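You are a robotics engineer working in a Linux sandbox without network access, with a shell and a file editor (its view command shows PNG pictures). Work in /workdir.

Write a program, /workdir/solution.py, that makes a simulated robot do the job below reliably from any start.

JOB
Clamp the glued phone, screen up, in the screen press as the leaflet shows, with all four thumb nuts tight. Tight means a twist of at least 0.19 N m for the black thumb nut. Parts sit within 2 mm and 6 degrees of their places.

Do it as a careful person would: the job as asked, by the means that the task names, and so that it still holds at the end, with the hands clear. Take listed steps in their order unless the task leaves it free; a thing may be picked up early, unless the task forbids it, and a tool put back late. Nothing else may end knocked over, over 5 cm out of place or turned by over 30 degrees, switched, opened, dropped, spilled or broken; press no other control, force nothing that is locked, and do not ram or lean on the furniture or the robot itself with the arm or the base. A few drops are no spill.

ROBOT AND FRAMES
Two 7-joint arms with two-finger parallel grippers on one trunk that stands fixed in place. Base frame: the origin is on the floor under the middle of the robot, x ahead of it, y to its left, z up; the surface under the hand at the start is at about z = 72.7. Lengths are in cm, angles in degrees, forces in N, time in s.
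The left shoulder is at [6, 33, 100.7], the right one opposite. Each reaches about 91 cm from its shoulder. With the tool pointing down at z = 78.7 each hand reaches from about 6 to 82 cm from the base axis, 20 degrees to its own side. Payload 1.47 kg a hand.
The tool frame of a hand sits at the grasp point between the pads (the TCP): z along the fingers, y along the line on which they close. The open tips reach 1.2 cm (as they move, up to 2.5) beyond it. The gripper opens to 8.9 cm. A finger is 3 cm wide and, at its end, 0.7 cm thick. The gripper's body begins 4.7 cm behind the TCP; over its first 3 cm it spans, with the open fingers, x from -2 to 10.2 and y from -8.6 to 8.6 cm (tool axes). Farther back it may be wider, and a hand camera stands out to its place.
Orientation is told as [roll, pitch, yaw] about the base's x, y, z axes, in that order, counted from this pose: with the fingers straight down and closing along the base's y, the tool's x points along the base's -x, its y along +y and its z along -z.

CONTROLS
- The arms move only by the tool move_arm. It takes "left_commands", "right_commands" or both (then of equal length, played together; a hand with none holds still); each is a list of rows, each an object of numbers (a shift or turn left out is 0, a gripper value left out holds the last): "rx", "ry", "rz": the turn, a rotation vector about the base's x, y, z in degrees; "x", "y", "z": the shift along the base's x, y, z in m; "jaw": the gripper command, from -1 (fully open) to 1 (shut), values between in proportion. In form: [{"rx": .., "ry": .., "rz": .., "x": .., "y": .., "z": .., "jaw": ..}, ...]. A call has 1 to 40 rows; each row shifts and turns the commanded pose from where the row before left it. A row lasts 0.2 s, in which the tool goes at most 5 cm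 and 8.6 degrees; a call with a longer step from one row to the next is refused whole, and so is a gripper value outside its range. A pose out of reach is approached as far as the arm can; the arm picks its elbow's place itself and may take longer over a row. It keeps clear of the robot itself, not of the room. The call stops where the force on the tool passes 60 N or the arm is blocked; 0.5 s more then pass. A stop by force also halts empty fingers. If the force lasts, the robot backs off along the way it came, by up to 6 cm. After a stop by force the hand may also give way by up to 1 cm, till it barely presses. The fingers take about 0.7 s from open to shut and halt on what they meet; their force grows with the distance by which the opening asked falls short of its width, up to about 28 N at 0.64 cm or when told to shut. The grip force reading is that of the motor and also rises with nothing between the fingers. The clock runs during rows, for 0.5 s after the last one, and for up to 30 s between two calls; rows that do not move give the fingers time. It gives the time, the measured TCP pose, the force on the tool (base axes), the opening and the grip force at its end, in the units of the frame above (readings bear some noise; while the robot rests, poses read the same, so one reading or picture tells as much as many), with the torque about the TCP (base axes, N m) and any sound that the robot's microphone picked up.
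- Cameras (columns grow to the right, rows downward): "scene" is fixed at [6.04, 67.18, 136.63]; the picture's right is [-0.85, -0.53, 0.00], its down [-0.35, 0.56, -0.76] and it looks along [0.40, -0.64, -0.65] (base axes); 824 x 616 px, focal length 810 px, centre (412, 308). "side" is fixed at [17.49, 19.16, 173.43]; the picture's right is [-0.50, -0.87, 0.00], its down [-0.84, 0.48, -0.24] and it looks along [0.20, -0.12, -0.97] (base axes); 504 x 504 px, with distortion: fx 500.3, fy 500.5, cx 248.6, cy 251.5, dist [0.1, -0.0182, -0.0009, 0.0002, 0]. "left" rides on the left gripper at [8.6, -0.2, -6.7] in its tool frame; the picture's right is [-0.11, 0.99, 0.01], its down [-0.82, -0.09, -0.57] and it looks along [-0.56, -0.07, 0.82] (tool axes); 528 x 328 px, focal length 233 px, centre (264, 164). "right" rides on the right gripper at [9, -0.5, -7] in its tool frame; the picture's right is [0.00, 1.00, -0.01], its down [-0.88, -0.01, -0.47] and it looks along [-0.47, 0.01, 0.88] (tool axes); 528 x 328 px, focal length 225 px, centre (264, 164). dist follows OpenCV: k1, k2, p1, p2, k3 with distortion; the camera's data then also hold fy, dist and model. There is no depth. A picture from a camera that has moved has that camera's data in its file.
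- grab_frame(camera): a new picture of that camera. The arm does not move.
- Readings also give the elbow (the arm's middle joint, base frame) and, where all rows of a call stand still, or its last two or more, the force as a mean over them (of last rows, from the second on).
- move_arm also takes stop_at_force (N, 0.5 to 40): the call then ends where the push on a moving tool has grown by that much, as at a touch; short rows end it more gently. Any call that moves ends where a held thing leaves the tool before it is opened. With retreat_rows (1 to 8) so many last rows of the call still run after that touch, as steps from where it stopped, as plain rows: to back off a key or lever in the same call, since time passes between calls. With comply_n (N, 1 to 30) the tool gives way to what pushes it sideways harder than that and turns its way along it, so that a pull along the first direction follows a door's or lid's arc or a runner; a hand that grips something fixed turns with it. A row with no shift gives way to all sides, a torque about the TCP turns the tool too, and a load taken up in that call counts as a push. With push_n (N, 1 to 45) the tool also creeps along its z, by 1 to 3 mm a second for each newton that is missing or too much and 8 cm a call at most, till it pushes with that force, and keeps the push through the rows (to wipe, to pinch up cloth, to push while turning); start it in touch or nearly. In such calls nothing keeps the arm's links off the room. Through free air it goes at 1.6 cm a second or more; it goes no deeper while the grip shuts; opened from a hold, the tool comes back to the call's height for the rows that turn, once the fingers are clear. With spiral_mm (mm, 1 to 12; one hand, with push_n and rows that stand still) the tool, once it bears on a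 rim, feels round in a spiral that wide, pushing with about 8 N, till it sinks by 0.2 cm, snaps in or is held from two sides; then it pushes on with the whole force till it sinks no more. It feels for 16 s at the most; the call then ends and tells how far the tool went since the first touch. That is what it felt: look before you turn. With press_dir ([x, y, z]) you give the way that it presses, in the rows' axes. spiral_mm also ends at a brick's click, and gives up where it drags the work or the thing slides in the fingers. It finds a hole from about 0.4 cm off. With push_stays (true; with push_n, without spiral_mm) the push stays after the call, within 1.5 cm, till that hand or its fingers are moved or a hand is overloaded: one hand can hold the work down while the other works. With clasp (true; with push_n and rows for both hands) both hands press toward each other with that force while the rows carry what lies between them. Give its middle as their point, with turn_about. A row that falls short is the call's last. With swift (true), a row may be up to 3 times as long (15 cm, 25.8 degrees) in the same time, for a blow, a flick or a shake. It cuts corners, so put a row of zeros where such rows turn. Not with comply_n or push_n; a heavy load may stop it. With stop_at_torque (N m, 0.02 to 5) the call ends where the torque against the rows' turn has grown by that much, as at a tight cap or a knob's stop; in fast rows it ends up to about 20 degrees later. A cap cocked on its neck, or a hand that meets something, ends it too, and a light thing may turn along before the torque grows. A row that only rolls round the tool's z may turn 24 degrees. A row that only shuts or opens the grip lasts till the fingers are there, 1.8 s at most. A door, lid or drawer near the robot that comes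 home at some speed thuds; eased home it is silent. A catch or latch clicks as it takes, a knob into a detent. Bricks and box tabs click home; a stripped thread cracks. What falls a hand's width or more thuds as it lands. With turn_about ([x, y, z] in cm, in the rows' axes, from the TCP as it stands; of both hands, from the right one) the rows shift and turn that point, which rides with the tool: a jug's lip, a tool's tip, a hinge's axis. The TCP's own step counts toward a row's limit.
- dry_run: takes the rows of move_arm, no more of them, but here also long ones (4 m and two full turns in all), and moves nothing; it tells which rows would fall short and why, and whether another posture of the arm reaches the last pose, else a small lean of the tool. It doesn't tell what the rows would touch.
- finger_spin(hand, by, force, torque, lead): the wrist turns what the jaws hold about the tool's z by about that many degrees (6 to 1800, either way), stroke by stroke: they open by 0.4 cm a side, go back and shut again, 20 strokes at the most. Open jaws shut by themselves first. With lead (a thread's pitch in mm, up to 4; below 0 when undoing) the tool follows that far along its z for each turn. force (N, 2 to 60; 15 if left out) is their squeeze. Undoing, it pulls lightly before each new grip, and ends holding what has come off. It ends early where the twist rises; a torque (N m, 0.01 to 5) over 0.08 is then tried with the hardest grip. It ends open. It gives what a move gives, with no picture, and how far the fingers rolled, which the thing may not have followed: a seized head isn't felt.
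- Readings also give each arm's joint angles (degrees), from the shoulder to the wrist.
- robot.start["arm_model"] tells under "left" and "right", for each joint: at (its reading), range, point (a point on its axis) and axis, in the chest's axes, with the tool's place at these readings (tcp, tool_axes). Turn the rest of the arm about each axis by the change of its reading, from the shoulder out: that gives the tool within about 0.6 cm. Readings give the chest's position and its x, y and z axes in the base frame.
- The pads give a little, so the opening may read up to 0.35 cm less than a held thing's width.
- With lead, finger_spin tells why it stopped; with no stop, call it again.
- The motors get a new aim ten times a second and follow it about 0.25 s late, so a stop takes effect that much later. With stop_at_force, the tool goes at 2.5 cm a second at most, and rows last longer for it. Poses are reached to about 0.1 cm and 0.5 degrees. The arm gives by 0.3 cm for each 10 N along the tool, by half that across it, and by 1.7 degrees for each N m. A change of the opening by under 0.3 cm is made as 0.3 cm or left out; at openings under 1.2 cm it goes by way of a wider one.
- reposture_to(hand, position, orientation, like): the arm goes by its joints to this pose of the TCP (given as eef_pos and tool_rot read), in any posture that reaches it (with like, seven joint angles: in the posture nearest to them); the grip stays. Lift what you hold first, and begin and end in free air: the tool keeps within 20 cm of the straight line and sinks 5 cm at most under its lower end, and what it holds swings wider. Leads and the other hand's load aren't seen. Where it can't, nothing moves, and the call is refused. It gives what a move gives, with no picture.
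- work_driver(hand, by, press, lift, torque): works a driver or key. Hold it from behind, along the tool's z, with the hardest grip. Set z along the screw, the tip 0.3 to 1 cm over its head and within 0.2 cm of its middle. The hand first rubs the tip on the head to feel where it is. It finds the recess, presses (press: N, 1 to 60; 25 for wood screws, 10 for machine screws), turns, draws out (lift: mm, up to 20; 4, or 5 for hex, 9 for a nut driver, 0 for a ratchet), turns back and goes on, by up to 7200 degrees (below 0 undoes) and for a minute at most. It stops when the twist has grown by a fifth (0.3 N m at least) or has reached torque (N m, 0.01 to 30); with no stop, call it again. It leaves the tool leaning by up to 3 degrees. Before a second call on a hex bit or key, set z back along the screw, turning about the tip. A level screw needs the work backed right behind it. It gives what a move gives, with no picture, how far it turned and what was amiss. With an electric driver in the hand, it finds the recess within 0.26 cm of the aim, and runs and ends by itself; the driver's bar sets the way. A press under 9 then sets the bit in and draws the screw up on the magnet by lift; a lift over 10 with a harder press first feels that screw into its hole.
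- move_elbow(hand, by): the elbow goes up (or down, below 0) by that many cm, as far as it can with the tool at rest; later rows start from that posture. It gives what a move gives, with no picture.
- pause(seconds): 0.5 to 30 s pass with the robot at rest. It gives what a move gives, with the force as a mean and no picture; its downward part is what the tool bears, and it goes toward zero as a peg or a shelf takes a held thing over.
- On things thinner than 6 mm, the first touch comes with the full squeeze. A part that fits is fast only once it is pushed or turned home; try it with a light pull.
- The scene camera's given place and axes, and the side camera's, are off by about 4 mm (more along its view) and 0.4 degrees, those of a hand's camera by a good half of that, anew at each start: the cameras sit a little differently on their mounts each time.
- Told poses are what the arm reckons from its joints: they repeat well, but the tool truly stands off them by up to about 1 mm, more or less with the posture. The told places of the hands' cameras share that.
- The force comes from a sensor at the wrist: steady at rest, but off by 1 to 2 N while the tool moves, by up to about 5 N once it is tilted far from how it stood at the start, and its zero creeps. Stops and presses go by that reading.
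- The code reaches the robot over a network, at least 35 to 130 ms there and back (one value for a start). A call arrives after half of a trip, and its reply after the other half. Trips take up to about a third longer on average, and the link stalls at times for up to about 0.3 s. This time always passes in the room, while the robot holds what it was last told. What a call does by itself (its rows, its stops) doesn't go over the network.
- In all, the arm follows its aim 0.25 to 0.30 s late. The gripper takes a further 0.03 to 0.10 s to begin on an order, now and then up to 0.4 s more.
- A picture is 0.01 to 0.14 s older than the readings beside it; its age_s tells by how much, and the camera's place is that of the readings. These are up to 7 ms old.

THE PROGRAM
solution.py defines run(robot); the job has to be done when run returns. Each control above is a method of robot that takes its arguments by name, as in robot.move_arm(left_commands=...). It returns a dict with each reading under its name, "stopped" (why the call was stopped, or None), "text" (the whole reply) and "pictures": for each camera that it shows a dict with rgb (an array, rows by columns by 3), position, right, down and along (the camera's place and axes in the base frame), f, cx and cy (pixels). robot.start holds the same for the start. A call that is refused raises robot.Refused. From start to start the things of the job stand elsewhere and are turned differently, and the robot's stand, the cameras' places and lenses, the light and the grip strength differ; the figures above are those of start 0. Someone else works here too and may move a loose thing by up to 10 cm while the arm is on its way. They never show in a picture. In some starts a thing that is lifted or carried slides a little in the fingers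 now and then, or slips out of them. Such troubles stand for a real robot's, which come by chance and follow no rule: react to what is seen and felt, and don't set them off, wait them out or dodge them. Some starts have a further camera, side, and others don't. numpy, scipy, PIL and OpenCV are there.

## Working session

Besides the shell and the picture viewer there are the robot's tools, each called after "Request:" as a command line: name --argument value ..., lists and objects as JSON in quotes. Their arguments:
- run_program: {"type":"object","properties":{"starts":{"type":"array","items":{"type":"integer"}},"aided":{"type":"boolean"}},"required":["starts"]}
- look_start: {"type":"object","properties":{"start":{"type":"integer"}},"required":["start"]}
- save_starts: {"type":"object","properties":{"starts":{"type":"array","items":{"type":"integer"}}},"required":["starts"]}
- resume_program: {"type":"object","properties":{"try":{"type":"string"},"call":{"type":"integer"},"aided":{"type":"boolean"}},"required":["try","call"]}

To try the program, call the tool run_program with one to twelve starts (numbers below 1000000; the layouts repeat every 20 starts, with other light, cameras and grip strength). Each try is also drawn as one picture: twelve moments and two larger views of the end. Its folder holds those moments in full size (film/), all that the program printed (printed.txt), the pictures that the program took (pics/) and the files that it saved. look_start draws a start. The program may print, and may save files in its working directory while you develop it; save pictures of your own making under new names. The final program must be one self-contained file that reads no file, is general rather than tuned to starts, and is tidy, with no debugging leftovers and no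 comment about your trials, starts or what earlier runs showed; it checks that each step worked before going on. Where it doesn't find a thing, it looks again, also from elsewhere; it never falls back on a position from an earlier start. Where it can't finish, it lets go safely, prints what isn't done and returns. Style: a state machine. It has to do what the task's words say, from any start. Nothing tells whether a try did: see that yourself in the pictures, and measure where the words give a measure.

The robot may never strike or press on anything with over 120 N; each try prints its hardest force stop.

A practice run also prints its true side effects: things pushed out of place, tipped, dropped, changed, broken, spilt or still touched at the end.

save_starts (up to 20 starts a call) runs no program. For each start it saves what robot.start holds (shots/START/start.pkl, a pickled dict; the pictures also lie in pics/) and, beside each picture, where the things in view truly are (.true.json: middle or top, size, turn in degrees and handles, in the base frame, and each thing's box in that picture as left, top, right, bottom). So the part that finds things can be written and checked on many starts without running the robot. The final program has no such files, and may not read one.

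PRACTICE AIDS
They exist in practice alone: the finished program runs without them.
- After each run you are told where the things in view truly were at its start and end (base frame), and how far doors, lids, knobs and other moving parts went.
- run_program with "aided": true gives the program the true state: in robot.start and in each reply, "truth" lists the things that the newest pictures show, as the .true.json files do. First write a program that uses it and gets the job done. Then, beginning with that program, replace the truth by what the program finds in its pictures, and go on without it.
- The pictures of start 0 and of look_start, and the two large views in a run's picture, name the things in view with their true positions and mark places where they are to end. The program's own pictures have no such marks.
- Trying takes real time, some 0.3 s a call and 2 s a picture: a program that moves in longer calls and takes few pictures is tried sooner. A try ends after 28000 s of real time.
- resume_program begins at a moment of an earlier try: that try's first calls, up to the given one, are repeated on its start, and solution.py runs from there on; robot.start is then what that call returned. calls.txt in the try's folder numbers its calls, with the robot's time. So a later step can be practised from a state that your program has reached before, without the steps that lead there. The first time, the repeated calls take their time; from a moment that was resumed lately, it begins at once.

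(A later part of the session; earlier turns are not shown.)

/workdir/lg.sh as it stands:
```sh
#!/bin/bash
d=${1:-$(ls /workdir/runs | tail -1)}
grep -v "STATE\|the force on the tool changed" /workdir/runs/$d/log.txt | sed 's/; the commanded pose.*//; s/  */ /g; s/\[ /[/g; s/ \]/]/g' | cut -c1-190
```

```bash
cd /workdir && cat src/p1_geometry.py src/p2_models.py
```

```text
"""Clamp the glued phone in the screen press, in the leaflet's order.

Dowels, mould, phone, foam pad, stop sleeves, pressure plate, washers, thumb nuts.

Each hand's camera is calibrated on its own fingers. Every thing is then located by
fitting the edges of its model to pictures, and every part is guided home by a picture
that shows both the part and the press. Lengths are in cm, angles in degrees.
"""
import copy
import itertools
from dataclasses import dataclass, replace
from enum import Enum, auto
from functools import cached_property

import cv2
import numpy as np
from scipy.spatial.transform import Rotation

# ---------------------------------------------------------------- geometry

X, Y, Z = np.eye(3)


def unit(v):
    return v / np.maximum(np.linalg.norm(v, axis=-1, keepdims=True), 1e-9)


def wrap(angle):
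    return (angle + 180) % 360 - 180


def shifted(vector):
    pose = np.eye(4)
    pose[:3, 3] = vector
    return pose


def turned(vector, about=(0, 0, 0)):
    pose = np.eye(4)
    pose[:3, :3] = cv2.Rodrigues(np.radians(np.asarray(vector, float)))[0]
    pose[:3, 3] = about - pose[:3, :3] @ about
    return pose


def inverse(pose):
    return np.linalg.inv(pose)


def carry(pose, points):
    return np.asarray(points) @ pose[:3, :3].T + pose[:3, 3]


def place_of(pose):
    return pose[:3, 3].copy()


def turn_between(a, b):
    """The rotation vector, in base axes, that turns pose a like pose b."""
    return Rotation.from_matrix(b[:3, :3] @ a[:3, :3].T).as_rotvec(degrees=True)


def distance(a, b):
    return np.linalg.norm(a[:3, 3] - b[:3, 3])


def angle_between(u, v):
    return np.degrees(np.arccos(np.clip(u @ v, -1, 1)))


def swing_between(u, v):
    """The least rotation vector that turns direction u into v."""
    return unit(np.cross(u, v)) * angle_between(u, v)


def heading(v):
    return np.degrees(np.arctan2(v[1], v[0]))


def yaw_of(pose):
    return heading(pose[:3, 0])


def tilt_of(pose):
    return angle_between(pose[:3, 2], Z)


def level(position, yaw=0.0):
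    return shifted(position) @ turned(Z * yaw)


def compass(count):
    """So many level unit vectors, evenly spread."""
    a = np.arange(count) * 2 * np.pi / count
    return np.c_[np.cos(a), np.sin(a), 0 * a]


def spread(low, high, step):
    return np.linspace(low, high, int(np.ceil((high - low) / step)) + 1)


def lattice(*axes):
    return np.stack(np.meshgrid(*axes, indexing="ij"), -1).reshape(-1, len(axes))


# ---------------------------------------------------------------- models

class Shape:
    """Upright blocks and posts with marks on them: their edges and their surface."""

    def __init__(self):
        # An edge sample: point, step along the edge, normals of both faces, and the
        # height of the side face where the edge shows against that face too.
        self.edges = np.zeros((0, 13))
        self.solids = np.zeros((0, 8))  # middle, half sizes, whether round, whether clear
        self.cloud = np.zeros((0, 3))

    def _edge(self, points, steps, face, side, rim=0.0):
        columns = [np.broadcast_to(c, points.shape) for c in (points, steps, face, side)]
        self.edges = np.vstack([self.edges, np.c_[np.hstack(columns), [rim] * len(points)]])

    def line(self, a, b, face=Z, side=Z, rim=0.0, step=0.25):
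        a, b = np.array(a, float), np.array(b, float)
        count = int(np.clip(np.linalg.norm(b - a) / step, 3, 100))
        points = a + np.outer(np.arange(count) + 0.5, b - a) / count
        self._edge(points, (b - a) / count, face, side, rim)
        return self

    def ring(self, x, y, z, radius, face=Z, outline=False, rim=0.0):
        out = compass(int(12 + 20 * radius))
        steps = np.cross(Z, out) * 2 * np.pi * radius / len(out)
        self._edge([x, y, z] + out * radius, steps, face, out if outline else face, rim)
        return self

    def frame(self, x, y, z, hx, hy, corner=0.1, face=Z, outline=False, rim=0.0):
        for out, far, half in ((X, hx, hy), (-X, hx, hy), (Y, hy, hx), (-Y, hy, hx)):
            middle, along = [x, y, z] + out * far, np.cross(Z, out) * (half - corner)
            self.line(middle - along, middle + along, face, out if outline else face, rim)
        return self

    def block(self, x, y, hx, hy, low, high, corner=0.1, rim=False, clear=False):
        self.frame(x, y, high, hx, hy, corner, Z, True, rim * (high - low))
        self.frame(x, y, low, hx, hy, corner, -Z, True)
        if high - low > 1.5:
            for a, b in CORNERS:
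                foot = np.array([x + a * (hx - 0.04), y + b * (hy - 0.04), low + 0.2])
                self.line(foot, foot + Z * (high - low - 0.4), a * X, b * Y)
        solid = [x, y, (low + high) / 2, hx, hy, (high - low) / 2, False, clear]
        self.solids = np.vstack([self.solids, solid])
        xs, ys = spread(-hx, hx, 0.5), spread(-hy, hy, 0.5)
        points = np.vstack([lattice(xs, [-hy, hy], [low, high]),
                            lattice([-hx, hx], ys, [low, high]),
                            lattice(xs[2:-1:2], ys[2:-1:2], [low, high])])
        self.cloud = np.vstack([self.cloud, points + [x, y, 0]])
        return self

    def post(self, x, y, radius, low, high, chamfer=0.0, rim=False):
        self.ring(x, y, high - chamfer, radius, Z, True, rim * (high - low))
        self.ring(x, y, low + chamfer, radius, -Z, True)
        solid = [x, y, (low + high) / 2, radius, radius, (high - low) / 2 - chamfer, True, False]
        self.solids = np.vstack([self.solids, solid])
        out = compass(int(6 + 10 * radius)) * radius
        self.cloud = np.vstack([self.cloud] + [out + [x, y, z] for z in spread(low, high, 1)])
        return self

    def add(self, other, offset=(0, 0, 0), scale=1.0):
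        edges, solids = other.edges.copy(), other.solids.copy()
        for rows in (edges, solids):
            rows[:, :6] *= np.resize(scale, 6)
            rows[:, :3] += offset
        self.edges = np.vstack([self.edges, edges])
        self.solids = np.vstack([self.solids, solids])
        self.cloud = np.vstack([self.cloud, other.cloud * scale + offset])
        return self

    def scaled(self, scale):
        return Shape().add(self, scale=scale)

    @property
    def middle(self):
        return (self.cloud.min(0) + self.cloud.max(0)) / 2

    def hides(self, points, eye, grow=-0.01):
        """Which of the points the shape covers, seen from the eye."""
        hidden = np.zeros(len(points), bool)
        ray = eye - points + 1e-9
        for solid in self.solids[self.solids[:, 7] == 0]:
            start, half = points - solid[:3], solid[3:6] + grow
            a, b = (-half - start) / ray, (half - start) / ray
            enter = np.maximum(np.minimum(a, b).max(1), 0)
            leave = np.minimum(np.maximum(a, b).min(1), 1)
            if solid[6]:
                square = (ray[:, :2] ** 2).sum(1)
                nearest = -(start[:, :2] * ray[:, :2]).sum(1) / square
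                chord = nearest ** 2 - ((start[:, :2] ** 2).sum(1) - half[0] ** 2) / square
                chord = np.sqrt(np.maximum(chord, 0))
                enter = np.maximum(enter, nearest - chord)
                leave = np.minimum(leave, nearest + chord)
            hidden |= enter < leave
        return hidden

    def edges_from(self, eye, focal):
        """Points and steps of the edges that a camera at the eye sees."""
        edges = self.edges
        look = eye - edges[:, :3]
        face, side = (look * edges[:, 6:9]).sum(1), (look * edges[:, 9:12]).sum(1)
        mark = (edges[:, 6:9] == edges[:, 9:12]).all(1)
        apart = edges[:, 12] * side * focal / (look ** 2).sum(1) > 3
        seen = [edges[(face * side < 0) | ((face > 0) & (mark | apart)), :6]]
        for x, y, z, radius, _, half in self.solids[self.solids[:, 6] > 0, :6]:
            toward = (eye - [x, y, z]) * [1, 1, 0]
            cosine = radius / max(np.linalg.norm(toward), 1e-6)
            count = int(2 * half / 0.15)
            if cosine < 0.9 and count:
                heights = np.outer(((np.arange(count) + 0.5) * 2 / count - 1) * half, Z)
                for sine in np.sqrt(1 - cosine ** 2) * np.array([-1, 1]):
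                    out = cosine * unit(toward) + sine * np.cross(Z, unit(toward))
                    seen.append(np.c_[[x, y, z] + radius * out + heights, [Z * 0.15] * count])
        seen = np.vstack(seen)
        return seen[~self.hides(seen[:, :3], eye)]


# The kit at scale 1. Its frame: the middle of the press's top face, x toward the leaflet.
CORNERS = ((1, 1), (-1, -1), (1, -1), (-1, 1))
STUDS = [(5.63 * a, 4.66 * b) for a, b in CORNERS]
HOLES = [(6.99, 0.0), (-6.99, 0.0)]
HOLE_DEPTH = 0.89
THREAD, PITCH = 0.82, 0.125  # a nut slides down its stud till it is THREAD above the washer
TABLE_GUESS = 72.7  # the height of the table that the job tells; pictures refine it
STUD_TOP, TRAY_TOP, TABLE_TOP = 4.64, -1.335, -2.09
TRAY = (-2.385, 0.12, 14.39, 33.96)  # middle and half sizes, as for those below
PRESS = (0.0, 0.0, 8.925, 6.395)
LABEL = (11.1, 27.0, 0.8, 6.1)
RISERS = [(2.4, 13.2, 4.7, 2.2), (2.4, 21.6, 4.7, 2.2), (2.4, 30.0, 4.7, 2.2),
          (3.2, -15.6, 4.3, 3.6)]
RISER_TOP = -0.56
PEG_ROW = (-10.45, -16.42, -22.39, -28.36)
WASHER_PEGS = [(-7.8, y) for y in PEG_ROW]
SLEEVE_PEGS = [(-12.0, y) for y in (10.5, 15.85, 21.2, 26.5)]
SOCKETS = [(-13.1, 3.8), (-13.1, -3.8)]
LEAFLET_HALF, LEAFLET_HEIGHT, LEAFLET_LEAN = 20.5, 30.0, 28.0
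HEIGHTS = dict(dowel=2.62, mould=0.47, phone=0.76, pad=0.57, sleeve=1.87, plate=0.76,
               washer=0.4, nut=1.45)


def press_shape():
    shape = Shape().block(*PRESS, TRAY_TOP + 0.1, 0, rim=True)
    for x, y in STUDS:
        shape.post(x, y, 0.38, -0.1, STUD_TOP, chamfer=0.08).ring(x, y, STUD_TOP, 0.275)
    for x, y in HOLES:
        shape.ring(x, y, 0, 0.405)
    return shape


def tray_shape():
    return Shape().block(*TRAY, TABLE_TOP, TRAY_TOP, rim=True)


def holders_shape():
    """The pegs, sockets and risers that are fixed on the tray."""
    shape = Shape()
    for x, y in WASHER_PEGS:
        shape.post(x, y, 0.7, TRAY_TOP, RISER_TOP).post(x, y, 0.33, RISER_TOP, -0.15)
    for y in PEG_ROW:
        shape.post(-13.35, y, 0.3, TRAY_TOP, -0.4)
    for x, y in SLEEVE_PEGS:
        shape.post(x, y, 0.33, TRAY_TOP, -0.2)
    for x, y in SOCKETS:
        shape.post(x, y, 0.8, TRAY_TOP, -0.5)
    for riser in RISERS:
        shape.block(*riser, TRAY_TOP, RISER_TOP)
    return shape


def leaflet_shape():
    """The leaning card; its origin is the middle of its lower edge."""
    up = turned(Y * LEAFLET_LEAN)[:3, 2]
    front, across = np.cross(up, Y), Y * LEAFLET_HALF
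    shape = Shape().line(-across, across, front, front)
    for foot in (-across, across):
        shape.line(foot, foot + up * LEAFLET_HEIGHT, front, front)
    grid = lattice(spread(0, LEAFLET_HEIGHT, 1.5), spread(-LEAFLET_HALF, LEAFLET_HALF, 1.5))
    shape.cloud = grid @ [up, Y]
    return shape


def part_shape(kind):
    """A part; its origin is the middle of its underside, x its long axis."""
    shape, top = Shape(), HEIGHTS[kind]
    if kind == "dowel":
        shape.post(0, 0, 0.375, 0, top, chamfer=0.08)
    elif kind == "sleeve":
        shape.post(0, 0, 0.85, 0, top).ring(0, 0, top, 0.43).ring(0, 0, 0, 0.43, -Z)
    elif kind == "washer":
        shape.post(0, 0, 1.045, 0, top, rim=True).ring(0, 0, top, 0.445)
    elif kind == "nut":
        shape.post(0, 0, 1.4, 0.5, top).post(0, 0, 0.8, 0, 0.5)
        shape.ring(0, 0, top, 0.38).ring(0, 0, top, 0.61)
    elif kind == "phone":
        shape.block(0, 0, 5.87, 2.78, 0, top, corner=0.7, rim=True)
        shape.frame(-0.204, 0, top, 4.835, 2.506)  # the screen; the earpiece is toward +x
    elif kind == "plate":
        shape.block(0, 0, 7.35, 6.1, 0, top, corner=0.6, clear=True)
        shape.block(0, 0, 2.86, 0.71, top, 2.85)
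    elif kind == "pad":
        shape.block(0, 0, 7.92, 2.7, 0, top, corner=0.7)
    elif kind == "mould":
        shape.block(0, 0, 7.92, 2.8, 0, top, corner=0.7)
        for a, b in CORNERS:
            shape.block(4.25 * a, 3.02 * b, 0.68, 0.18, 0, 0.76)
        for a in (-1, 1):
            shape.block(6.1 * a, 0, 0.15, 2.1, top, 0.76)
    if kind in ("mould", "pad"):
        for x, y in HOLES:
            shape.ring(x, y, top, 0.45 if kind == "pad" else 0.425)
    return shape


def tip_reach(width):
    """How far the fingertips reach beyond the TCP at an opening."""
    return np.sqrt(5.37 ** 2 - (width / 2 - 0.927) ** 2) - 2.896


def finger_outline(width):
    """The fingers' edges that the hand's camera sees against the room, in the tool frame."""
    shape = Shape()
    for a, b in (((-1.368, 0.017, -3.2), (-1.368, 0.017, -0.5)),
                 ((-1.1, 0.017, 0), (1.0, 0.017, 0)),
                 ((1.577, 0.27, 0), (1.577, 0.52, 0)),
                 ((1.7, 0.693, -0.4), (1.7, 0.693, -1.3)),
                 ((0.894, 1.391, -2.0), (0.894, 1.391, -3.1))):
        for side in (-1, 1):
            ends = (np.array([a, b]) + [0, width / 2, tip_reach(width)]) * [1, side, 1]
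            shape.line(*ends, X, X, step=0.1)
    return shape


def finger_boxes(width, play=0.0):
    """Fingers and knuckles in the tool frame (middles, half sizes), as they open by play."""
    gap, tip = width / 2, tip_reach(width)
    return np.array([(0, side * (gap + hy + play / 4), tip - back, hx, hy + play / 4, hz)
                     for side in (-1, 1) for back, hx, hy, hz in (
                         (0.8, 1.55, 0.35, 0.8), (2.7, 1.6, 0.5, 1.1),
                         (4.9, 1.7, 1.4, 1.1), (7.5, 1.7, 2.3, 1.5))])


def finger_shape(width):
    shape = Shape()
    shape.solids = np.pad(finger_boxes(width), ((0, 0), (0, 2)))
    return shape


SKIN = 0.16  # fingertips touch a surface when pictures put them this far above it
HAND_BOXES = np.array([(8.9, 0, -6.9, 1.8, 2.2, 1.2),  # camera
                       (8.0, 0, -11.0, 4.3, 2.2, 3.5),  # its back and bracket
                       (0, 0, -7.5, 3.2, 5.8, 2.5),  # housing
                       (0, 0, -20.0, 4.4, 6.2, 10.0),  # wrist
                       (-5.4, 0, -12.6, 1.7, 2.2, 2.7)])  # box on the housing's back
```

```bash
cd /workdir && cat src/p3_vision.py src/p5_arm.py
```

```text
# ---------------------------------------------------------------- pictures

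class View:
    """A picture with its camera's pose, and the things known to stand in its way."""

    def __init__(self, picture, pose=None):
        rgb = picture["rgb"]
        self.pose = camera_pose(picture) if pose is None else pose
        self.focal = picture["f"]
        self.centre = np.array([picture["cx"], picture["cy"]]) - 0.5
        self.size = np.array(rgb.shape[1::-1])
        if "dist" in picture:
            ideal = np.diag([self.focal, self.focal, 1.0])
            ideal[:2, 2] = self.centre
            lens = ideal.copy()
            lens[1, 1] = picture["fy"]
            rgb = cv2.undistort(rgb, lens, np.array(picture["dist"], float), None, ideal)
        self.image = cv2.GaussianBlur(rgb.astype(np.float32), (0, 0), 0.6)
        steps = np.linalg.norm(np.diff(self.image[::4], axis=1), axis=2)
        self.grain = 0.7 + np.median(steps)
        self.covers = []  # (shape, pose, margin)
        self.grey = np.full(3, 140.0)  # the tray's colour in this picture
        self._features = {}

    def project(self, points):
        local = carry(inverse(self.pose), points)
        return local[:, :2] / np.maximum(local[:, 2:], 1e-3) * self.focal + self.centre

    def sees(self, points, border=3):
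        pixels = self.project(points)
        seen = ((pixels > border) & (pixels < self.size - 1 - border)).all(1)
        for shape, pose, margin in self.covers:
            into = inverse(pose)
            seen[seen] = ~shape.hides(carry(into, points[seen]), (into @ self.pose)[:3, 3], margin)
        return seen

    @cached_property
    def clear(self):
        """A picture that is 1 where nothing known stands in the way, else 0."""
        columns, rows = (np.arange(1.5, n, 4) for n in self.size)
        rays = (lattice(rows, columns)[:, ::-1] - self.centre) / self.focal
        seen = self.sees(carry(self.pose, 100 * np.c_[rays, np.ones(len(rays))]), border=2)
        return cv2.resize(seen.reshape(len(rows), -1).astype(np.float32), self.size)

    def without(self, outlines):
        """The same view, blind within the outline of each set of points."""
        view = copy.copy(self)
        view.clear = self.clear.copy()
        for points in outlines:
            ahead = points[carry(inverse(self.pose), points)[:, 2] > 2]
            if len(ahead):
                hull = cv2.convexHull(self.project(ahead).round().astype(np.int32))
                cv2.fillConvexPoly(view.clear, hull, 0)
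                cv2.polylines(view.clear, [hull], True, 0, 4)
        return view

    def colours(self, points):
        """The colours at those of the points that are in sight."""
        pixels = self.project(points[self.sees(points)]).round().astype(int)
        return self.image[pixels[:, 1], pixels[:, 0]]

    def feature(self, kind):
        if kind not in self._features:
            self._features[kind] = likeness(kind, self.image, self.grey)
        return self._features[kind]


def camera_pose(picture):
    pose = shifted(picture["position"])
    axes = np.array([picture["right"], picture["down"], picture["along"]]).T
    pose[:3, :3] = Rotation.from_matrix(axes).as_matrix()
    return pose


def sample(image, pixels):
    pixels = np.ascontiguousarray(pixels, np.float32)
    return cv2.remap(image, pixels, None, cv2.INTER_CUBIC, borderMode=cv2.BORDER_REPLICATE)


def likeness(kind, colours, grey):
    """How much colours look like a kind of thing: about 0 on the tray, 1 on the thing."""
    r, g, b = np.moveaxis(np.log((colours + 8) / (grey + 8)).astype(np.float32), -1, 0)
    if kind == "sleeve":
        return np.clip((r - g - 0.25) / 0.55, 0, 1.5)
    if kind == "dowel":
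        return np.clip((np.minimum(r, g + 0.1) - b) / 0.6 - 3 * np.maximum(r - g - 0.5, 0), 0, 1.5)
    if kind == "mould":
        return np.clip(np.minimum(b - r - 0.2, 4 * (b - g) + 0.2) / 0.6, 0, 1.5)
    if kind == "table":
        return np.clip(np.minimum(g - r, 2 * (g - b) + 0.6) / 0.25, -0.5, 2.5)
    if kind == "washer":
        return np.clip((r + np.clip(r - b, -0.1, 0.2)) / 0.35, -1.5, 3)
    return -np.maximum(np.maximum(r, g), b) / 0.8


@dataclass
class Fit:
    pose: np.ndarray
    scale: float = 1.0
    score: float = 0.0  # the share of the edges in sight that the pictures bear out
    length: float = 0.0  # of the edges in sight, in pixels


class Profiles:
    """The strength of a picture's edges across each visible edge of a posed shape."""

    def __init__(self, view, shape, pose, scale, pivot, span, kind):
        eye = (inverse(pose) @ view.pose)[:3, 3] / scale
        edges = shape.edges_from(eye, view.focal) * scale
        edges = edges[view.sees(carry(pose, edges[:, :3]))]
        self.count = len(edges)
        if not self.count:
            return
        points = carry(pose, edges[:, :3])
        pixels = view.project(points)
        along = (view.project(carry(pose, edges[:, :3] + 0.01 * edges[:, 3:])) - pixels) * 100
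        self.length = np.minimum(np.linalg.norm(along, axis=1), 3.0)
        along = unit(along)
        self.across = along[:, ::-1] * [1, -1]
        self.step = 0.25 if span < 6 else 0.5
        gap = int(1 / self.step)
        offsets = np.arange(-np.ceil(span) - 0.5, np.ceil(span) + 0.6, self.step)
        self.offsets = offsets[gap // 2:-gap // 2]
        spots = pixels[:, None] + offsets[:, None] * self.across[:, None]
        image = view.image if kind is None else 70 * view.feature(kind)
        values = np.atleast_3d(sum(sample(image, spots + k * along[:, None]) for k in (-1, 0, 1)))
        self.slope = np.linalg.norm(values[:, gap:] - values[:, :-gap], axis=2) / 3 / view.grain
        local = carry(inverse(view.pose), points)
        moves = np.c_[self.across, -(self.across * local[:, :2]).sum(1) / local[:, 2]]
        moves = moves * view.focal / local[:, 2:] @ view.pose[:3, :3].T
        self.jacobian = np.c_[moves, np.radians(np.cross(points - pivot, moves)),
                              (moves * (points - place_of(pose))).sum(1)]

    def merit(self, changes, blur):
        """How well the edges would meet after each of these changes of the pose."""
        strength = cv2.GaussianBlur(self.slope ** 2 / (self.slope ** 2 + 25), (31, 1), blur)
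        column = (self.jacobian @ changes.T - self.offsets[0]) / self.step
        column = np.clip(column.round().astype(int), 0, len(self.offsets) - 1)
        return self.length @ np.take_along_axis(strength, column, 1)

    def nearest(self, width):
        """For each sample the offset of the likeliest edge, and how distinct that is."""
        slope, rows = self.slope, np.arange(self.count)
        peaks = (slope[:, 1:-1] >= slope[:, 2:]) & (slope[:, 1:-1] >= slope[:, :-2])
        rank = peaks * slope[:, 1:-1] * np.exp(-0.5 * (self.offsets[1:-1] / width) ** 2)
        best = rank.argmax(1) + 1
        a, b, c = (slope[rows, best + k] for k in (-1, 0, 1))
        between = np.clip(0.5 * (a - c) / np.minimum(a - 2 * b + c, -1e-6), -1, 1)
        return self.offsets[best] + self.step * between, np.clip((b - 0.9) / 1.3, 0, 1)


def fit(shape, guess, views, shift, swing, kind=None, stretch=0.0, axes=np.eye(3),
        pivot=None, slack=0.25, noise=0.5):
    """Fit a shape's edges to pictures.

    shift, swing (along and about the axes) and stretch tell how far off the guess may be.
    kind names the colour that guides the first, coarse search. Each of several pictures
    may be off as a whole by slack pixels. shape may be a list, one for each picture.
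    """
    shapes = shape if isinstance(shape, list) else [shape] * len(views)
    if pivot is None:
        pivot = carry(guess, shapes[0].middle)
    basis = np.zeros((7, 7))
    basis[:3, :3], basis[3:6, 3:6], basis[6, 6] = axes * shift, axes * swing, stretch

    def posed(state):
        change = basis @ state[:7]
        return shifted(change[:3]) @ turned(change[3:6], pivot) @ guess, 1 + change[6]

    def measure(state, span, colour):
        found = [Profiles(v, s, *posed(state), pivot, span, colour) for v, s in zip(views, shapes)]
        return [(i, p) for i, p in enumerate(found) if p.count]

    state = np.zeros(7 + 2 * len(views))
    profiles = measure(state, 2, None)
    if not profiles:
        return Fit(guess)
    doubt = max(np.linalg.norm(p.jacobian @ basis, axis=1).mean() for _, p in profiles)
    trials = np.random.default_rng(0).normal(size=(700, 7))
    trials[0], breadth = 0, 1.2
    while doubt * breadth > 1.0:
        changes = trials * breadth
        profiles = measure(state, np.clip(3 * doubt * breadth, 6, 45), kind)
        merit = sum(p.merit(changes @ basis.T, 1 + 0.4 * doubt * breadth) for _, p in profiles)
        merit = merit * (1 - 0.01 * ((state[:7] + changes)[:, basis.any(0)] ** 2).sum(1))
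        state[:7] += changes[merit.argmax()]
        breadth *= 0.4
    for width, colour in ((2.0, kind), (1.5, kind), (1.2, None), (0.9, None), (0.9, None)):
        rows = []
        for i, p in measure(state, 5, colour):
            jacobian = np.zeros((p.count, len(state)))
            jacobian[:, :7] = p.jacobian @ basis
            jacobian[:, 7 + 2 * i:9 + 2 * i] = p.across * slack * (len(views) > 1)
            rows.append(np.c_[np.transpose(p.nearest(width)), p.length, jacobian])
        if not rows:
            return Fit(guess)
        rows = np.vstack(rows)
        (offset, distinct, length), jacobian = rows[:, :3].T, rows[:, 3:]
        offset = offset + jacobian[:, :7] @ state[:7]
        for tolerance in width * np.array([1.0, 0.7, 0.5, 0.4]):
            miss = offset - jacobian @ state
            weight = distinct * length / 3 / noise ** 2 / (1 + (miss / tolerance) ** 2)
            normal = jacobian.T @ (jacobian * weight[:, None]) + np.eye(len(state))
            state = np.linalg.solve(normal, jacobian.T @ (weight * offset))
    met = np.clip(1.5 - np.abs(offset - jacobian @ state), 0, 1)
    return Fit(*posed(state), (met * distinct) @ length / length.sum(), length.sum())


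def chart_of(views, kind, points):
    """How much each of a grid of points looks like a kind of thing in the pictures."""
    total, weights = np.zeros((2,) + points.shape[:2], np.float32)
    for view in views:
        pixels = view.project(points.reshape(-1, 3)).reshape(*points.shape[:2], 2).clip(-9, 9999)
        look = place_of(view.pose) - points
        weight = (sample(view.clear, pixels) > 0.9) * (look[..., 2] / (look ** 2).sum(2)) ** 3
        total += weight * sample(view.feature(kind), pixels)
        weights += weight
    return total / np.maximum(weights, 1e-20)


def stands_out(chart, box, yaw, band, cell):
    """For each cell, how much a box there (a disc, without hy) differs from the band round it."""
    mx, my, hx, hy = box
    reach = int((np.hypot(abs(mx) + hx, abs(my) + hy) + band) / cell) + 1
    rows, columns = np.mgrid[-reach:reach + 1, -reach:reach + 1] * cell
    c, s = np.cos(np.radians(yaw)), np.sin(np.radians(yaw))
    x, y = np.abs(c * rows + s * columns - mx), np.abs(c * columns - s * rows - my)
    out = np.maximum(x - hx, y - hy) if hy else np.hypot(x, y) - hx
    inner, outer = (out < 0) & (out > -2 * band), (out > 0.3 * band) & (out < band)
    return cv2.filter2D(chart, -1, inner / inner.sum() - outer / outer.sum())


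def peaks(scores, floor, apart, most):
    """(layer, row, column) of the highest places in a stack of charts."""
    best = scores.max(0)
    rows, columns = np.nonzero((best > floor) & (best >= cv2.dilate(best, np.ones((apart, apart)))))
    order = np.argsort(-best[rows, columns])[:most]
    return [(scores[:, r, c].argmax(), r, c) for r, c in zip(rows[order], columns[order])]


def overlap(views, kind, points):
    """How well the outline of these points agrees with a patch of the kind's colour."""
    common, either = 0.0, 1e-6
    for view in views:
        pixels = view.project(points)
        band = int(0.5 * view.focal / np.linalg.norm(points[0] - place_of(view.pose))) + 1
        low = np.clip(pixels.min(0) - band - 1, 0, view.size).astype(int)
        high = np.clip(pixels.max(0) + band + 2, 0, view.size).astype(int)
        if (high - low).min() < 3 or np.abs(pixels).max() > 2000:
            continue
        hull = cv2.convexHull(((pixels - low) * 16).astype(np.int32))
        inner = cv2.fillConvexPoly(np.zeros((high - low)[::-1], np.uint8), hull, 1, shift=4)
        outer = cv2.dilate(inner, np.ones((2 * band + 1,) * 2)) - inner
        window = np.s_[low[1]:high[1], low[0]:high[0]]
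        like, clear = view.feature(kind)[window], view.clear[window] > 0.9
        if (inner * clear).sum() > 10 and (outer * clear).sum() > 10:
            around = np.percentile(like[(outer > 0) & clear], 40)
            contrast = max(np.percentile(like[(inner > 0) & clear], 60) - around, 0.5)
            patch = (like > around + contrast / 2) & clear
            common += (inner * patch).sum()
            either += (inner * clear).sum() + (outer * patch).sum()
    return common / either


# ---------------------------------------------------------------- arms

DOWN = np.diag([-1.0, 1.0, -1.0, 1.0])  # the tool at roll, pitch and yaw 0
FULL_OPEN = 8.88


class Setback(Exception):
    """A step did not go as meant."""


def tool_pose(position, yaw, lean=0.0):
    """At yaw 180 the camera is on the far side of the hand; leaning raises it."""
    return level(position, yaw) @ DOWN @ turned(Y * lean)


def tool_yaw(pose):
    return heading(pose[:3, 1]) - 90


def rows_for(poses):
    """Rows of move_arm that lead from the first of these poses through the others."""
    return [dict(zip(("x", "y", "z", "rx", "ry", "rz"),
                     np.r_[(place_of(b) - place_of(a)) / 100, turn_between(a, b)].tolist()))
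            for a, b in zip(poses, poses[1:])]


def jaw_row(width):
    return dict(jaw=float(np.clip(1 - 2 * width / FULL_OPEN, -1, 1)))


class Arm:
    def __init__(self, robot, name):
        self.robot, self.name = robot, name
        self.side = 1 if name == "left" else -1
        self.shoulder = np.array([6.0, 33.0 * self.side, 100.7])
        self.home = tool_pose([38, 44 * self.side, 106], 180)
        self.readings = robot.start
        self.mount_error = np.eye(4)

    def read(self, key):
        return np.array(self.readings[f"{self.name}_{key}"], float)

    @property
    def pose(self):
        pose = shifted(self.read("eef_pos"))
        pose[:3, :3] = Rotation.from_euler("xyz", self.read("tool_rot"), degrees=True).as_matrix()
        return pose @ DOWN

    @property
    def width(self):
        return float(self.read("width"))

    def twist_about(self, point):
        """The torque on the tool about an upright axis through the point, in N m."""
        lever = (place_of(self.pose) - point) / 100
        return self.read("ft_torque")[2] + np.cross(lever, self.read("force"))[2]

    def posture(self, pose):
        """With the elbow up: the reach to spare, the wrist's bend and its twist from the middle."""
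        axis = pose[:3, 2]
        wrist = place_of(pose) - 24.7 * axis - self.shoulder
        forearm = wrist
        for _ in range(3):
            joint = wrist - 7.6 * unit(forearm - axis * (forearm @ axis))
            span, out = np.linalg.norm(joint), unit(joint)
            droop = np.arccos(min((span ** 2 + 35.2 ** 2 - 29.8 ** 2) / (70.4 * span), 1)) + 0.22
            forearm = np.cos(droop) * out - np.sin(droop) * unit(Z - out * out[2])
        return min(63.8 - span, span - 18), angle_between(forearm, axis), heading(forearm @ pose[:3, :3])

    def between(self, start, goal, step=3.5, turn=7.5):
        """Poses along a straight way that turns the hand the way its last joint can."""
        spin = wrap(tool_yaw(goal) - tool_yaw(start))
        swing = turn_between(start, turned(-Z * spin) @ goal)
        way, origin = place_of(goal) - place_of(start), place_of(start)

        def poses(spin, count):
            return [shifted(way * s) @ turned(Z * spin * s, origin) @ turned(swing * s, origin)
                    @ start for s in np.linspace(0, 1, count + 1)]

        def worst_twist(spin):
            return np.abs(np.unwrap([self.posture(p)[2] for p in poses(spin, 10)], period=360)).max()

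        if abs(spin) > 15 or np.linalg.norm(way) > 15:
            spin = min(spin, spin - 360 * np.sign(spin), key=worst_twist)
        steps = max(np.linalg.norm(way) / step, (abs(spin) + np.linalg.norm(swing)) / turn)
        return poses(spin, int(steps) + 1)[1:]

    def call(self, control, **arguments):
        """Use a control; gives why it was stopped, or None."""
        self.readings = getattr(self.robot, control)(**arguments)
        return self.readings["stopped"]

    def play(self, rows, **options):
        for first in range(0, len(rows), 40):
            stopped = self.call("move_arm", **{f"{self.name}_commands": rows[first:first + 40]},
                                **options)
            if stopped:
                return stopped
        return None

    def follow(self, poses, width=None, **options):
        """Go through the poses and come to rest; gives why it was stopped, or None."""
        rows = rows_for([self.pose] + poses) + [{}, {}]
        if width is not None:
            rows[0].update(jaw_row(width))
        return self.play(rows, **options)

    def go(self, goal, width=None, step=3.5, **options):
        return self.follow(self.between(self.pose, goal, step), width, **options)

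    def feel(self, goal, force=5.0, step=0.12, **options):
        """Go slowly toward the goal; tells whether something was met."""
        return bool(self.go(goal, step=step, stop_at_force=force, **options))

    def shift(self, way, step=0.6):
        return self.go(shifted(way) @ self.pose, step=step)

    def bear_down(self, force, seconds, **options):
        """Creep straight down till the tool pushes with this force, and keep pushing."""
        return self.play([{}] * round(5 * seconds), push_n=force, press_dir=[0, 0, -1], **options)

    def set_width(self, width):
        self.play([jaw_row(width)])

    def can_follow(self, poses):
        picks = np.unique(np.linspace(0, len(poses) - 1, 40).round().astype(int))
        rows = rows_for([self.pose] + [poses[i] for i in picks])
        try:
            reply = self.robot.dry_run(**{f"{self.name}_commands": rows})
        except self.robot.Refused:
            return False
        if "every row" not in reply["text"]: log("dry", reply["text"][:300])  #DBG
        return f"{self.name} hand would fall short" not in reply

    def picture(self):
        return self.robot.grab_frame(camera=self.name)["pictures"][self.name]

    def view_of(self, picture, pose, width):
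        view = View(picture, camera_pose(picture) @ self.mount_error)
        view.covers.append((finger_shape(width), pose, 0.02))
        return view

    def look(self):
        return self.view_of(self.picture(), self.pose, self.width)

    def calibrate(self, shots):
        """Find how the camera truly sits from the fingers in its (picture, pose, width) shots."""
        mounts = [inverse(pose) @ camera_pose(picture) for picture, pose, _ in shots]
        views = [View(picture, mount) for (picture, _, _), mount in zip(shots, mounts)]
        mount = mounts[0]
        fingers = fit([finger_outline(width) for _, _, width in shots], np.eye(4), views,
                      (0.15, 0.15, 0.3), 0.2, axes=mount[:3, :3], pivot=place_of(mount),
                      slack=0.1, noise=0.8)
        if fingers.score > 0.6:
            self.mount_error = inverse(fingers.pose @ mount) @ mount
        log("mount", self.name, place_of(self.mount_error), turn_between(np.eye(4), self.mount_error), fingers.score)  #DBG

    def unwind(self):
        """From anywhere in free air, take the usual posture at the resting place."""
        turn = Rotation.from_matrix((self.home @ DOWN)[:3, :3]).as_euler("xyz", degrees=True)
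        self.call("reposture_to", hand=self.name, position=place_of(self.home).tolist(),
                  orientation=turn.tolist(), like=[-20, -35, 0, 135, 0, 75, -20])
```

```bash
cd /workdir && cat src/p6_plan.py; cat last.py t14.py ed.py
```

```text
# ---------------------------------------------------------------- planning

WIDTHS = dict(dowel=0.75, mould=5.6, phone=5.56, pad=5.4, sleeve=1.7, plate=1.42, washer=2.09,
              nut=2.8)
# Heights of the fingers' lowest corner above a part's underside, the better first.
TIP_HEIGHTS = dict(dowel=(1.1, 1.6), mould=(-0.04,), phone=(0.05, 0.3), pad=(-0.02, 0.15),
                   sleeve=(0.3, 1.0), plate=(1.1,), washer=(-0.15, -0.04), nut=(0.3, 0.85))
PLAY = 1.2  # by so much the fingers open wider than a part
RELAY_COST = 8.0
NOTCH = 7.5  # the turn from one pose of a stroke to the next


@dataclass(eq=False)
class Grip:
    tool: np.ndarray  # the tool's pose in the part's frame
    cost: float
    overhang: float  # how far the fingers reach below the upright part


@dataclass
class Move:
    """A part's way from where it lies to its seat, or to a place from where it gets there."""
    part: Part
    cost: float = 0.0
    arm: Arm = None
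    grip: Grip = None
    pick: np.ndarray = None  # poses of the tool
    place: np.ndarray = None
    seat: int = None

    @property
    def goal(self):
        return self.place @ inverse(self.grip.tool)


def lying(kind, scale):
    """The pose of a dowel or sleeve on its side, along x, in the frame of the spot under it."""
    return (shifted(Z * WIDTHS[kind] * scale / 2) @ turned(Y * 90)
            @ shifted(-Z * HEIGHTS[kind] * scale / 2))


def grips_for(kind, scale):
    tip = tip_reach(WIDTHS[kind] * scale) + SKIN
    top = part_shape(kind).cloud[:, 2].max() * scale

    def by_corner(x, height, lean):
        return tool_pose([x, 0, height], 180, lean) @ shifted([1.5 if lean >= 0 else -1.5, 0, -tip])

    tools = []
    for lean, (rank, low) in itertools.product((0, 10, 20, 30), enumerate(TIP_HEIGHTS[kind])):
        slope = max(np.tan(np.radians(lean)), 0.01)
        tool = by_corner(-min(1.5, 0.4 * (top - low) / slope), low, lean)
        for along in (0,) if kind in ROUND else (1.2,) if kind == "pad" else (0, -1.2, 1.2):
            tools.append((shifted(X * along) @ tool, lean / 15 + rank + abs(along)))
    if kind == "phone":
        tools += [(turned(Z * 180) @ tool, cost) for tool, cost in tools]
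    if kind in ("dowel", "sleeve"):
        # Taken with the hand leaning back, a lying part stands once the hand leans far forward.
        end = (2.2 if kind == "dowel" else 1.75) - top / 2
        for x, lean in ((end, -28), (-1.5, 0), (-0.6, 15), (-0.2, 30)):
            tools.append((inverse(lying(kind, scale)) @ by_corner(x, 0, lean), 2 + abs(lean) / 10))
    corners = [[-1.5, 0, tip], [1.5, 0, tip]]
    return [Grip(tool, cost, max(0, -carry(tool, corners)[:, 2].min())) for tool, cost in tools]


def symmetries(kind):
    spins = [turned(Z * a) for a in range(0, 360, 15 if kind in ROUND else 180)]
    if kind in ("dowel", "sleeve"):
        spins += [turned(X * 180, Z * HEIGHTS[kind] / 2) @ spin for spin in spins]
    return spins[:1] if kind == "phone" else spins


def gap_to(boxes, points):
    """The least distance from boxes to points that are given in the boxes' frame."""
    outside = np.maximum(np.abs(points[:, None] - boxes[:, :3]) - boxes[:, 3:], 0)
    return np.sqrt((outside ** 2).sum(2).min(initial=100.0))


def corners_of(boxes):
    return (boxes[:, None, :3] + boxes[:, None, 3:] * lattice(*[(-1, 1)] * 3)).reshape(-1, 3)


class Planner:
    """Chooses hand and grip so that the hand reaches, and stays clear of, everything."""

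    def __init__(self, bench, arms, kind):
        self.bench, self.arms, self.kind = bench, arms, kind
        self.grips = grips_for(kind, bench.scale)
        self.width = WIDTHS[kind] * bench.scale

    def crowding(self, tool, obstacles, shut=False):
        """What it costs that things are near the hand in this pose; infinite if they touch it."""
        fingers = (finger_boxes(0) if shut else finger_boxes(self.width, PLAY)) + [0, 0, SKIN, 0, 0, 0]
        tips, body = carry(tool, corners_of(fingers)), carry(tool, corners_of(HAND_BOXES))
        local = carry(inverse(tool), obstacles)
        near = (obstacles[:, 2] > tips[:, 2].min() + 0.08) & (np.abs(local[:, 0]) < 3)
        room = min(gap_to(fingers, local[near]),
                   gap_to(HAND_BOXES, local[obstacles[:, 2] > body[:, 2].min() - 1.5]) - 0.3)
        points = np.vstack([tips + 0.1 * Z, body - 0.4 * Z])
        if room < 0.05 or (points[:, 2] < self.bench.ground(points)).any():
            return np.inf
        return 4 * max(0, 0.8 - room)

    def holds(self, pose, but=None, guided=False):
        """For each (arm, grip) that can hold a part in this pose: the cost and the tool's pose.

        A part that is guided may be let go a little above the pose.
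        """
        obstacles = self.bench.obstacles(but)
        obstacles = obstacles[np.linalg.norm((obstacles - place_of(pose))[:, :2], axis=1) < 24]
        found = {}
        for grip, spin in itertools.product(self.grips, symmetries(self.kind)):
            tool = shifted(Z * grip.overhang * guided) @ pose @ spin @ grip.tool
            if abs(tool[2, 1]) > 0.25 or tool[2, 2] > -0.4 or tool[2, 0] < -0.52:
                continue
            costs = {arm: self.strain(arm, tool) for arm in self.arms}
            if min(costs.values()) < np.inf:
                crowding = self.crowding(tool, obstacles)
                for arm, cost in costs.items():
                    if cost + crowding < found.get((arm, grip), (np.inf,))[0]:
                        found[arm, grip] = cost + crowding, tool
        return found

    @staticmethod
    def strain(arm, tool):
        spare, bend, twist = arm.posture(tool)
        across = -arm.side * tool[1, 3]
        if spare < 0.5 or not 12 < bend < 115 or abs(twist) > 166 or across > 26:
            return np.inf
        return ((twist / 130) ** 2 + max(0, abs(twist) - 145) / 8 + max(0, 4 - spare) / 3
                + max(0, 25 - bend) / 8 + max(0, across - 5) / 10)

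    def touch(self, point, busy):
        """The best arm and tool pose to put shut fingertips on a point."""
        obstacles, ways = self.bench.obstacles(), []
        obstacles = obstacles[obstacles[:, 2] > point[2] + 0.2]
        for arm, yaw, lean in itertools.product(self.arms, range(60, 301, 20), (0, 10, 20, 30)):
            tool = tool_pose(point, yaw, lean) @ shifted([min(lean / 14, 1.4), 0, -tip_reach(0) - SKIN])
            tool[2, 3] += (1.5 - min(lean / 14, 1.4)) * np.sin(np.radians(lean))
            cost = self.strain(arm, tool) + lean / 15 + (arm is not busy)
            ways.append((cost + self.crowding(tool, obstacles, True), arm, tool))
        cost, arm, tool = min(ways, key=lambda way: way[0])
        if cost == np.inf:
            raise Setback("a place on the press is out of reach")
        return arm, tool

    def strokes(self, nut, busy):
        """Ways to turn a nut on its stud, the best first: (arm, clockwise poses of the tool)."""
        obstacles, ways = self.bench.obstacles(nut), []
        for arm, grip in itertools.product(self.arms, self.grips[::len(TIP_HEIGHTS["nut"])]):
            tools = [nut.pose @ turned(-Z * angle) @ grip.tool for angle in np.arange(0, 360, NOTCH)]
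            first = np.argmax([arm.posture(tool)[2] for tool in tools])
            for free, run in itertools.groupby(tools[first:] + tools[:first], key=lambda tool: (
                    self.strain(arm, tool) < 4.5 and arm.posture(tool)[0] > 1.2
                    and self.crowding(tool, obstacles) < 0.5)):
                run = list(run)
                if free and len(run) > 5:
                    upright = run[0][2, 2] < -0.999
                    ways.append((len(run) * (1 + upright) * (1 + 0.2 * (arm is busy)), arm, run))
        return [way[1:] for way in sorted(ways, key=lambda way: -way[0])]

    def goals(self):
        """For each (arm, grip): the cost, the tool's pose and the number of the best free seat."""
        found = {}
        for number in self.bench.free_seats(self.kind):
            for key, (cost, tool) in self.holds(self.bench.seat(self.kind, number), guided=True).items():
                if cost < found.get(key, (np.inf,))[0]:
                    found[key] = cost, tool, number
        return found

    def spots(self, part):
        """Poses in which a part can be set down, to be taken anew."""
        bench, kind = self.bench, self.kind
        places = [(x, y) for x in (-5.5, -8.0, -14.5) for y in (-32, -25, -19, -13, 0, 13, 19, 25)]
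        places += [riser[:2] for riser in RISERS]
        rests = [turned(Z * a) for a in range(0, 360 if kind == "phone" else 180, 45)]
        if kind in ("dowel", "sleeve") and tilt_of(part.pose) > 45:
            places = [(0, 0), (-11, 0), (-6.5, 13), (-6.5, 22), (-3.5, -26)] + places[-4:]
            rests = [rest @ lying(kind, bench.scale) for rest in rests]
            if kind == "dowel":  # by a rim, since the fingers that stand it up reach below it
                for side in (-1, 1):
                    yield bench.on_press(0.7 - PRESS[2], 2.3 * side, 0)
                    yield bench.on_press(0, side * (PRESS[3] - 0.7), 0)
                    for x in (-10, -6, 2):
                        yield bench.at(x, TRAY[1] + side * (TRAY[3] - 0.7), TRAY_TOP)
        elif kind in ROUND:
            rests = rests[:1]
        obstacles, cloud = bench.obstacles(part), bench.shapes[kind].cloud
        box = np.r_[bench.shapes[kind].middle, np.ptp(cloud, axis=0) / 2 + 1.5 * Z][None]
        for (x, y), rest in itertools.product(places, rests):
            pose = bench.at(x, y, 0)
            pose[2, 3] = floor = bench.ground(place_of(pose)[None])[0]
            higher = obstacles[obstacles[:, 2] > floor + 0.05]
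            if gap_to(box, carry(inverse(pose @ rest), higher)) > 0.7:
                yield pose @ rest

    def moves(self, part, relays=0):
        """The first moves of the ways that bring a part to a seat with so many stops."""
        goals = self.goals()
        stops = [self.holds(spot, part) for spot in self.spots(part)] if relays else []
        for _ in range(relays):
            onward, goals = goals, {}
            for holds in stops:
                rest = min((cost + key[1].cost + onward[key][0] for key, (cost, _) in holds.items()
                            if key in onward), default=np.inf)
                for key, (cost, tool) in holds.items():
                    if cost + rest + RELAY_COST < goals.get(key, (np.inf,))[0]:
                        goals[key] = cost + rest + RELAY_COST, tool, None
        return [Move(part, cost + grip.cost + goals[arm, grip][0], arm, grip, tool, *goals[arm, grip][1:])
                for (arm, grip), (cost, tool) in self.holds(part.pose, part).items()
                if (arm, grip) in goals]


import sys,glob,pickle,cv2
from montage import montage
d=sys.argv[1];F=sorted(glob.glob(f'runs/{d}/v*.pkl'))
if len(sys.argv)>3 or int(sys.argv[2])>0: F=[f for f in F if str(int(f[-8:-4])) in sys.argv[2:]]
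else: F=F[int(sys.argv[2]):]
montage([list(pickle.load(open(f,'rb'))['pictures'].values())[0]['rgb'][...,::-1] for f in F],'tmp/m.png',2 if len(F)<5 else 3,1.4 if len(F)<3 else 1.0,[f[-8:-4] for f in F])
from dev import *
r,a,b=sys.argv[1],int(sys.argv[2]),int(sys.argv[3])
job=ckpt(r,a);B=job.bench
V=[viewat(job,r,int(f[-8:-4])) for f in sorted(glob.glob(f'runs/{r}/v*.pkl')) if a<int(f[-8:-4])<=b]
for S,P in ((B.tray,B.kit),(tray_shape().scaled(B.scale),B.kit),(B.press,B.base)):
  for sl,z in ((0.7,0),(1.5,0.1)):
    t=time.time();f=fit(S,P,V,(0.7,0.7,z),(0,0,2),slack=sl);print(len(V),place_of(f.pose)-place_of(P),round(f.score,2),round(time.time()-t,2))
t=time.time();print([(B.middle(p),round(p.quality,2),B.seat_of(p)) for p in B.search('dowel',V)],time.time()-t)
import glob
def path(n): return glob.glob(f'/workdir/src/p{n}*.py')[0]
def sub(n,*pairs):
    p=path(n);s=open(p).read()
    for a,b in zip(pairs[::2],pairs[1::2]):
        assert s.count(a)==1,(s.count(a),a);s=s.replace(a,b)
    open(p,'w').write(s)
def span(n,a,b,new):
    p=path(n);s=open(p).read();assert s.count(a)==1,(s.count(a),a);i=s.index(a);j=s.index(b,i+1) if b else len(s)
    open(p,'w').write(s[:i]+new+s[j:])
```

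```bash
cd /workdir && ./lg.sh 032_start17 | grep -v "stock\|press\|stop:" | sed -n '1,400p' | awk 'length<200' | grep -n "wring\|stroke\|check nut" | cut -c1-130 | head -90
```

```text
175:[561] check nut [0.01 0.02 0.18] [0.1 -0.78 0.] 0.982 983.1
176:[566] stroke [-0.07 0.01 0.13] 54 [-2.4 -3. 4.1] 0.033 2.93 1000.3
177:[570] stroke [-0. 0.09 -0.11] 54 [1.4 3.7 0.] -0.001 2.75 1012.1
178:[574] stroke [-0.08 -0.01 0.07] 54 [-4.1 -1.5 2.4] 0.001 2.97 1023.4
179:[578] stroke [0.02 0.08 -0.01] 54 [1.3 3.8 -0.1] 0.028 2.93 1034.7
180:[582] stroke [-0.03 0.06 0.07] 54 [1.3 3.4 1.4] -0.012 2.75 1046.5
181:[586] stroke [-0. 0.09 0.08] 53 [1.3 3.7 1.7] 0.008 2.97 1057.0
182:[590] stroke [-0.12 -0.05 0.05] 195 [-0.4 0. 0.3] 0.0 2.93 1069.3
183:[594] wring -4.7 0.0 [0.3 0. 0.3] []
184:[595] wring -9.7 0.0 [0.4 1.1 0.2] []
185:[596] wring -14.7 0.02 [0.8 1.2 0.4] []
186:[597] wring -19.7 -0.01 [-0.1 0.3 0.1] []
187:[598] wring -24.8 0.011 [0.6 1.1 0.2] []
188:[599] wring -29.9 0.001 [0.4 0.8 0.1] []
189:[600] wring -34.6 0.01 [-1.1 -1.7 1.] []
190:[601] wring -39.9 0.029 [-2. -1.4 1.1] []
191:[602] wring -44.6 0.001 [0.2 0.2 0.4] []
192:[607] stroke [-0.06 0.05 0.04] 90 [-0.4 1. 0.] -0.19 2.75 1099.6
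193:[611] wring -4.7 0.08 [2.2 2.5 0.] []
194:[612] wring -9.3 0.159 [-1.5 0.3 -0.1] []
195:[613] wring -12.1 0.139 [-3.1 0.5 0.5] []
196:[614] wring -15.4 0.079 [-2.1 0.7 0.1] []
197:[615] wring -20.7 -0.029 [3.2 1.6 -2.6] []
198:[616] wring -25.1 0.311 [1.6 -0.3 -2.3] []
199:[620] check nut [-0.02 -0. 0.11] [-0.16 0.42 -0.] 0.972 1119.0
208:[640] check nut [0.03 -0.01 0.16] [0.4 -0.7 -0.] 0.988 1153.4
209:[645] stroke [-0.06 -0.06 0.1] 39 [-2. -2.7 2.5] 0.021 2.97 1168.5
210:[649] stroke [0.05 0.03 -0.02] 39 [-0.5 -2.8 2.] 0.039 2.75 1179.5
211:[653] stroke [-0.05 -0.05 0.11] 39 [-2.9 -2.6 3.5] 0.01 2.93 1192.0
212:[657] stroke [0.03 0.02 -0.14] 39 [-0.9 -2.8 0.1] 0.049 2.97 1204.5
213:[661] stroke [-0.06 -0.03 0.02] 39 [-0.2 0.1 2.4] -0.03 2.75 1215.5
214:[665] stroke [-0.05 -0.04 0.12] 39 [-3.2 -2.9 5.8] 0.021 2.93 1227.1
215:[670] stroke [-0.01 0. -0.14] 39 [-0.6 -2.5 -4.5] 0.031 2.97 1244.2
216:[674] stroke [-0.09 -0.05 0.35] 225 [-0.1 -2.5 0.8] -0.168 2.79 1256.0
217:[678] wring -5.0 -0.04 [0.4 0.9 0.2] []
218:[679] wring -9.9 0.21 [-2.5 0.8 0.6] []
219:[680] wring -11.3 0.24 [-3.4 0.7 0.8] []
220:[681] wring -12.6 0.26 [-3.2 0.9 0.4] []
221:[682] wring -14.4 0.199 [-2.8 2.2 0.2] []
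222:[683] wring -16.1 0.259 [-2.8 1.6 0.] []
223:[684] wring -17.4 0.34 [0.5 2.1 -0.1] []
224:[688] check nut [-0.03 -0. 0.09] [-0.05 0.19 -0.] 0.973 1273.7
233:[715] check nut [0.02 0.02 0.18] [0.23 -0.41 -0.] 0.973 1316.8
234:[720] stroke [-0.03 -0.02 0.12] 46 [-1.9 -0.5 3.4] 0.03 2.75 1333.9
235:[724] stroke [0.01 0.04 -0.12] 46 [3. 0.5 -0.1] 0.028 2.97 1346.7
236:[728] stroke [0.01 0.02 0.06] 46 [-0.5 0.7 2.2] 0.01 2.93 1358.8
237:[732] stroke [-0.05 -0.03 0.06] 46 [-2.8 -1.7 2.5] 0.021 2.75 1371.8
238:[736] stroke [0.02 0.05 -0.05] 47 [3.4 0.3 0.7] 0.038 2.97 1384.5
239:[740] stroke [-0.01 -0.01 0.02] 46 [-0.1 0.5 2.8] 0.02 2.97 1396.6
240:[745] stroke [0.02 -0. 0.09] 47 [0. 0.7 0.1] -0.02 2.75 1414.1
241:[749] stroke [-0.05 0.17 0.07] 96 [-0.4 0.6 -0.1] -0.139 2.93 1430.3
242:[753] wring -4.5 0.29 [-0.2 0.3 -0.5] []
243:[757] check nut [-0.01 -0.06 -0.8] [-0.82 -0.16 0.] 0.375 1442.0
244:[759] check nut [-0.01 -0.01 0.12] [0.02 -0.12 -0.] 0.937 1443.8
253:[782] check nut [0.03 -0. 0.17] [0.32 -0.54 -0.] 0.996 1479.1
254:[787] stroke [-0.04 -0.07 0.1] 47 [-2.1 -3.2 5.1] 0.02 2.88 1495.3
255:[791] stroke [0.06 0.07 -0.05] 46 [3.5 -0.9 -0.1] 0.007 2.97 1507.3
256:[795] stroke [-0.01 -0. 0.04] 46 [-1.7 -2. 2.5] 0.02 2.84 1519.1
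257:[799] stroke [0.01 -0.01 0.02] 46 [1.2 -3. 2.2] -0.01 2.84 1531.3
258:[803] stroke [-0.01 -0.02 0.01] 46 [1. -1.9 -0.1] 0.011 2.97 1541.8
259:[807] stroke [-0. -0. 0.05] 46 [-1.2 -1.7 3.2] 0.03 2.93 1554.3
260:[812] stroke [0.04 0.05 -0.04] 46 [5. 1.5 -1.6] 0.028 2.79 1572.1
261:[816] stroke [0.07 0.01 0.31] 192 [0.5 0. -0.2] -0.189 2.75 1585.0
262:[820] wring -4.7 0.221 [3. 0.4 1.6] []
263:[821] wring -5.799 0.19 [2. -0.5 3.7] []
264:[822] wring -7.799 0.341 [4. 0.2 0.1] []
265:[826] check nut [-0.02 0.01 0.09] [-0.18 0.57 -0.] 0.98 1597.8
266:[831] wring -4.1 0.361 [-2.9 -0.1 1.3] []
267:[838] wring -4.4 0.069 [1.2 0.9 -0.2] []
268:[839] wring -9.5 0.059 [0.8 0.9 -0.4] []
269:[840] wring -14.7 0.15 [-0.2 1.7 0.8] []
270:[841] wring -17.4 0.278 [2. 2.8 -0.2] []
271:[848] wring -4.3 0.14 [1.2 0.6 -0.2] []
272:[849] wring -7.7 0.159 [-0.9 3.1 -0.1] []
273:[850] wring -10.6 0.209 [1.4 3.8 -0.4] []
274:[851] wring -12.1 0.138 [0.8 3.1 -0.4] []
275:[852] wring -15.5 0.078 [2. 3.6 -0.3] []
276:[853] wring -20.3 0.07 [-1.6 2.5 0.] []
277:[854] wring -25.0 0.24 [0.1 5.2 -0.4] []
278:[855] wring -26.3 0.329 [-0.1 5.6 -0.8] []
```

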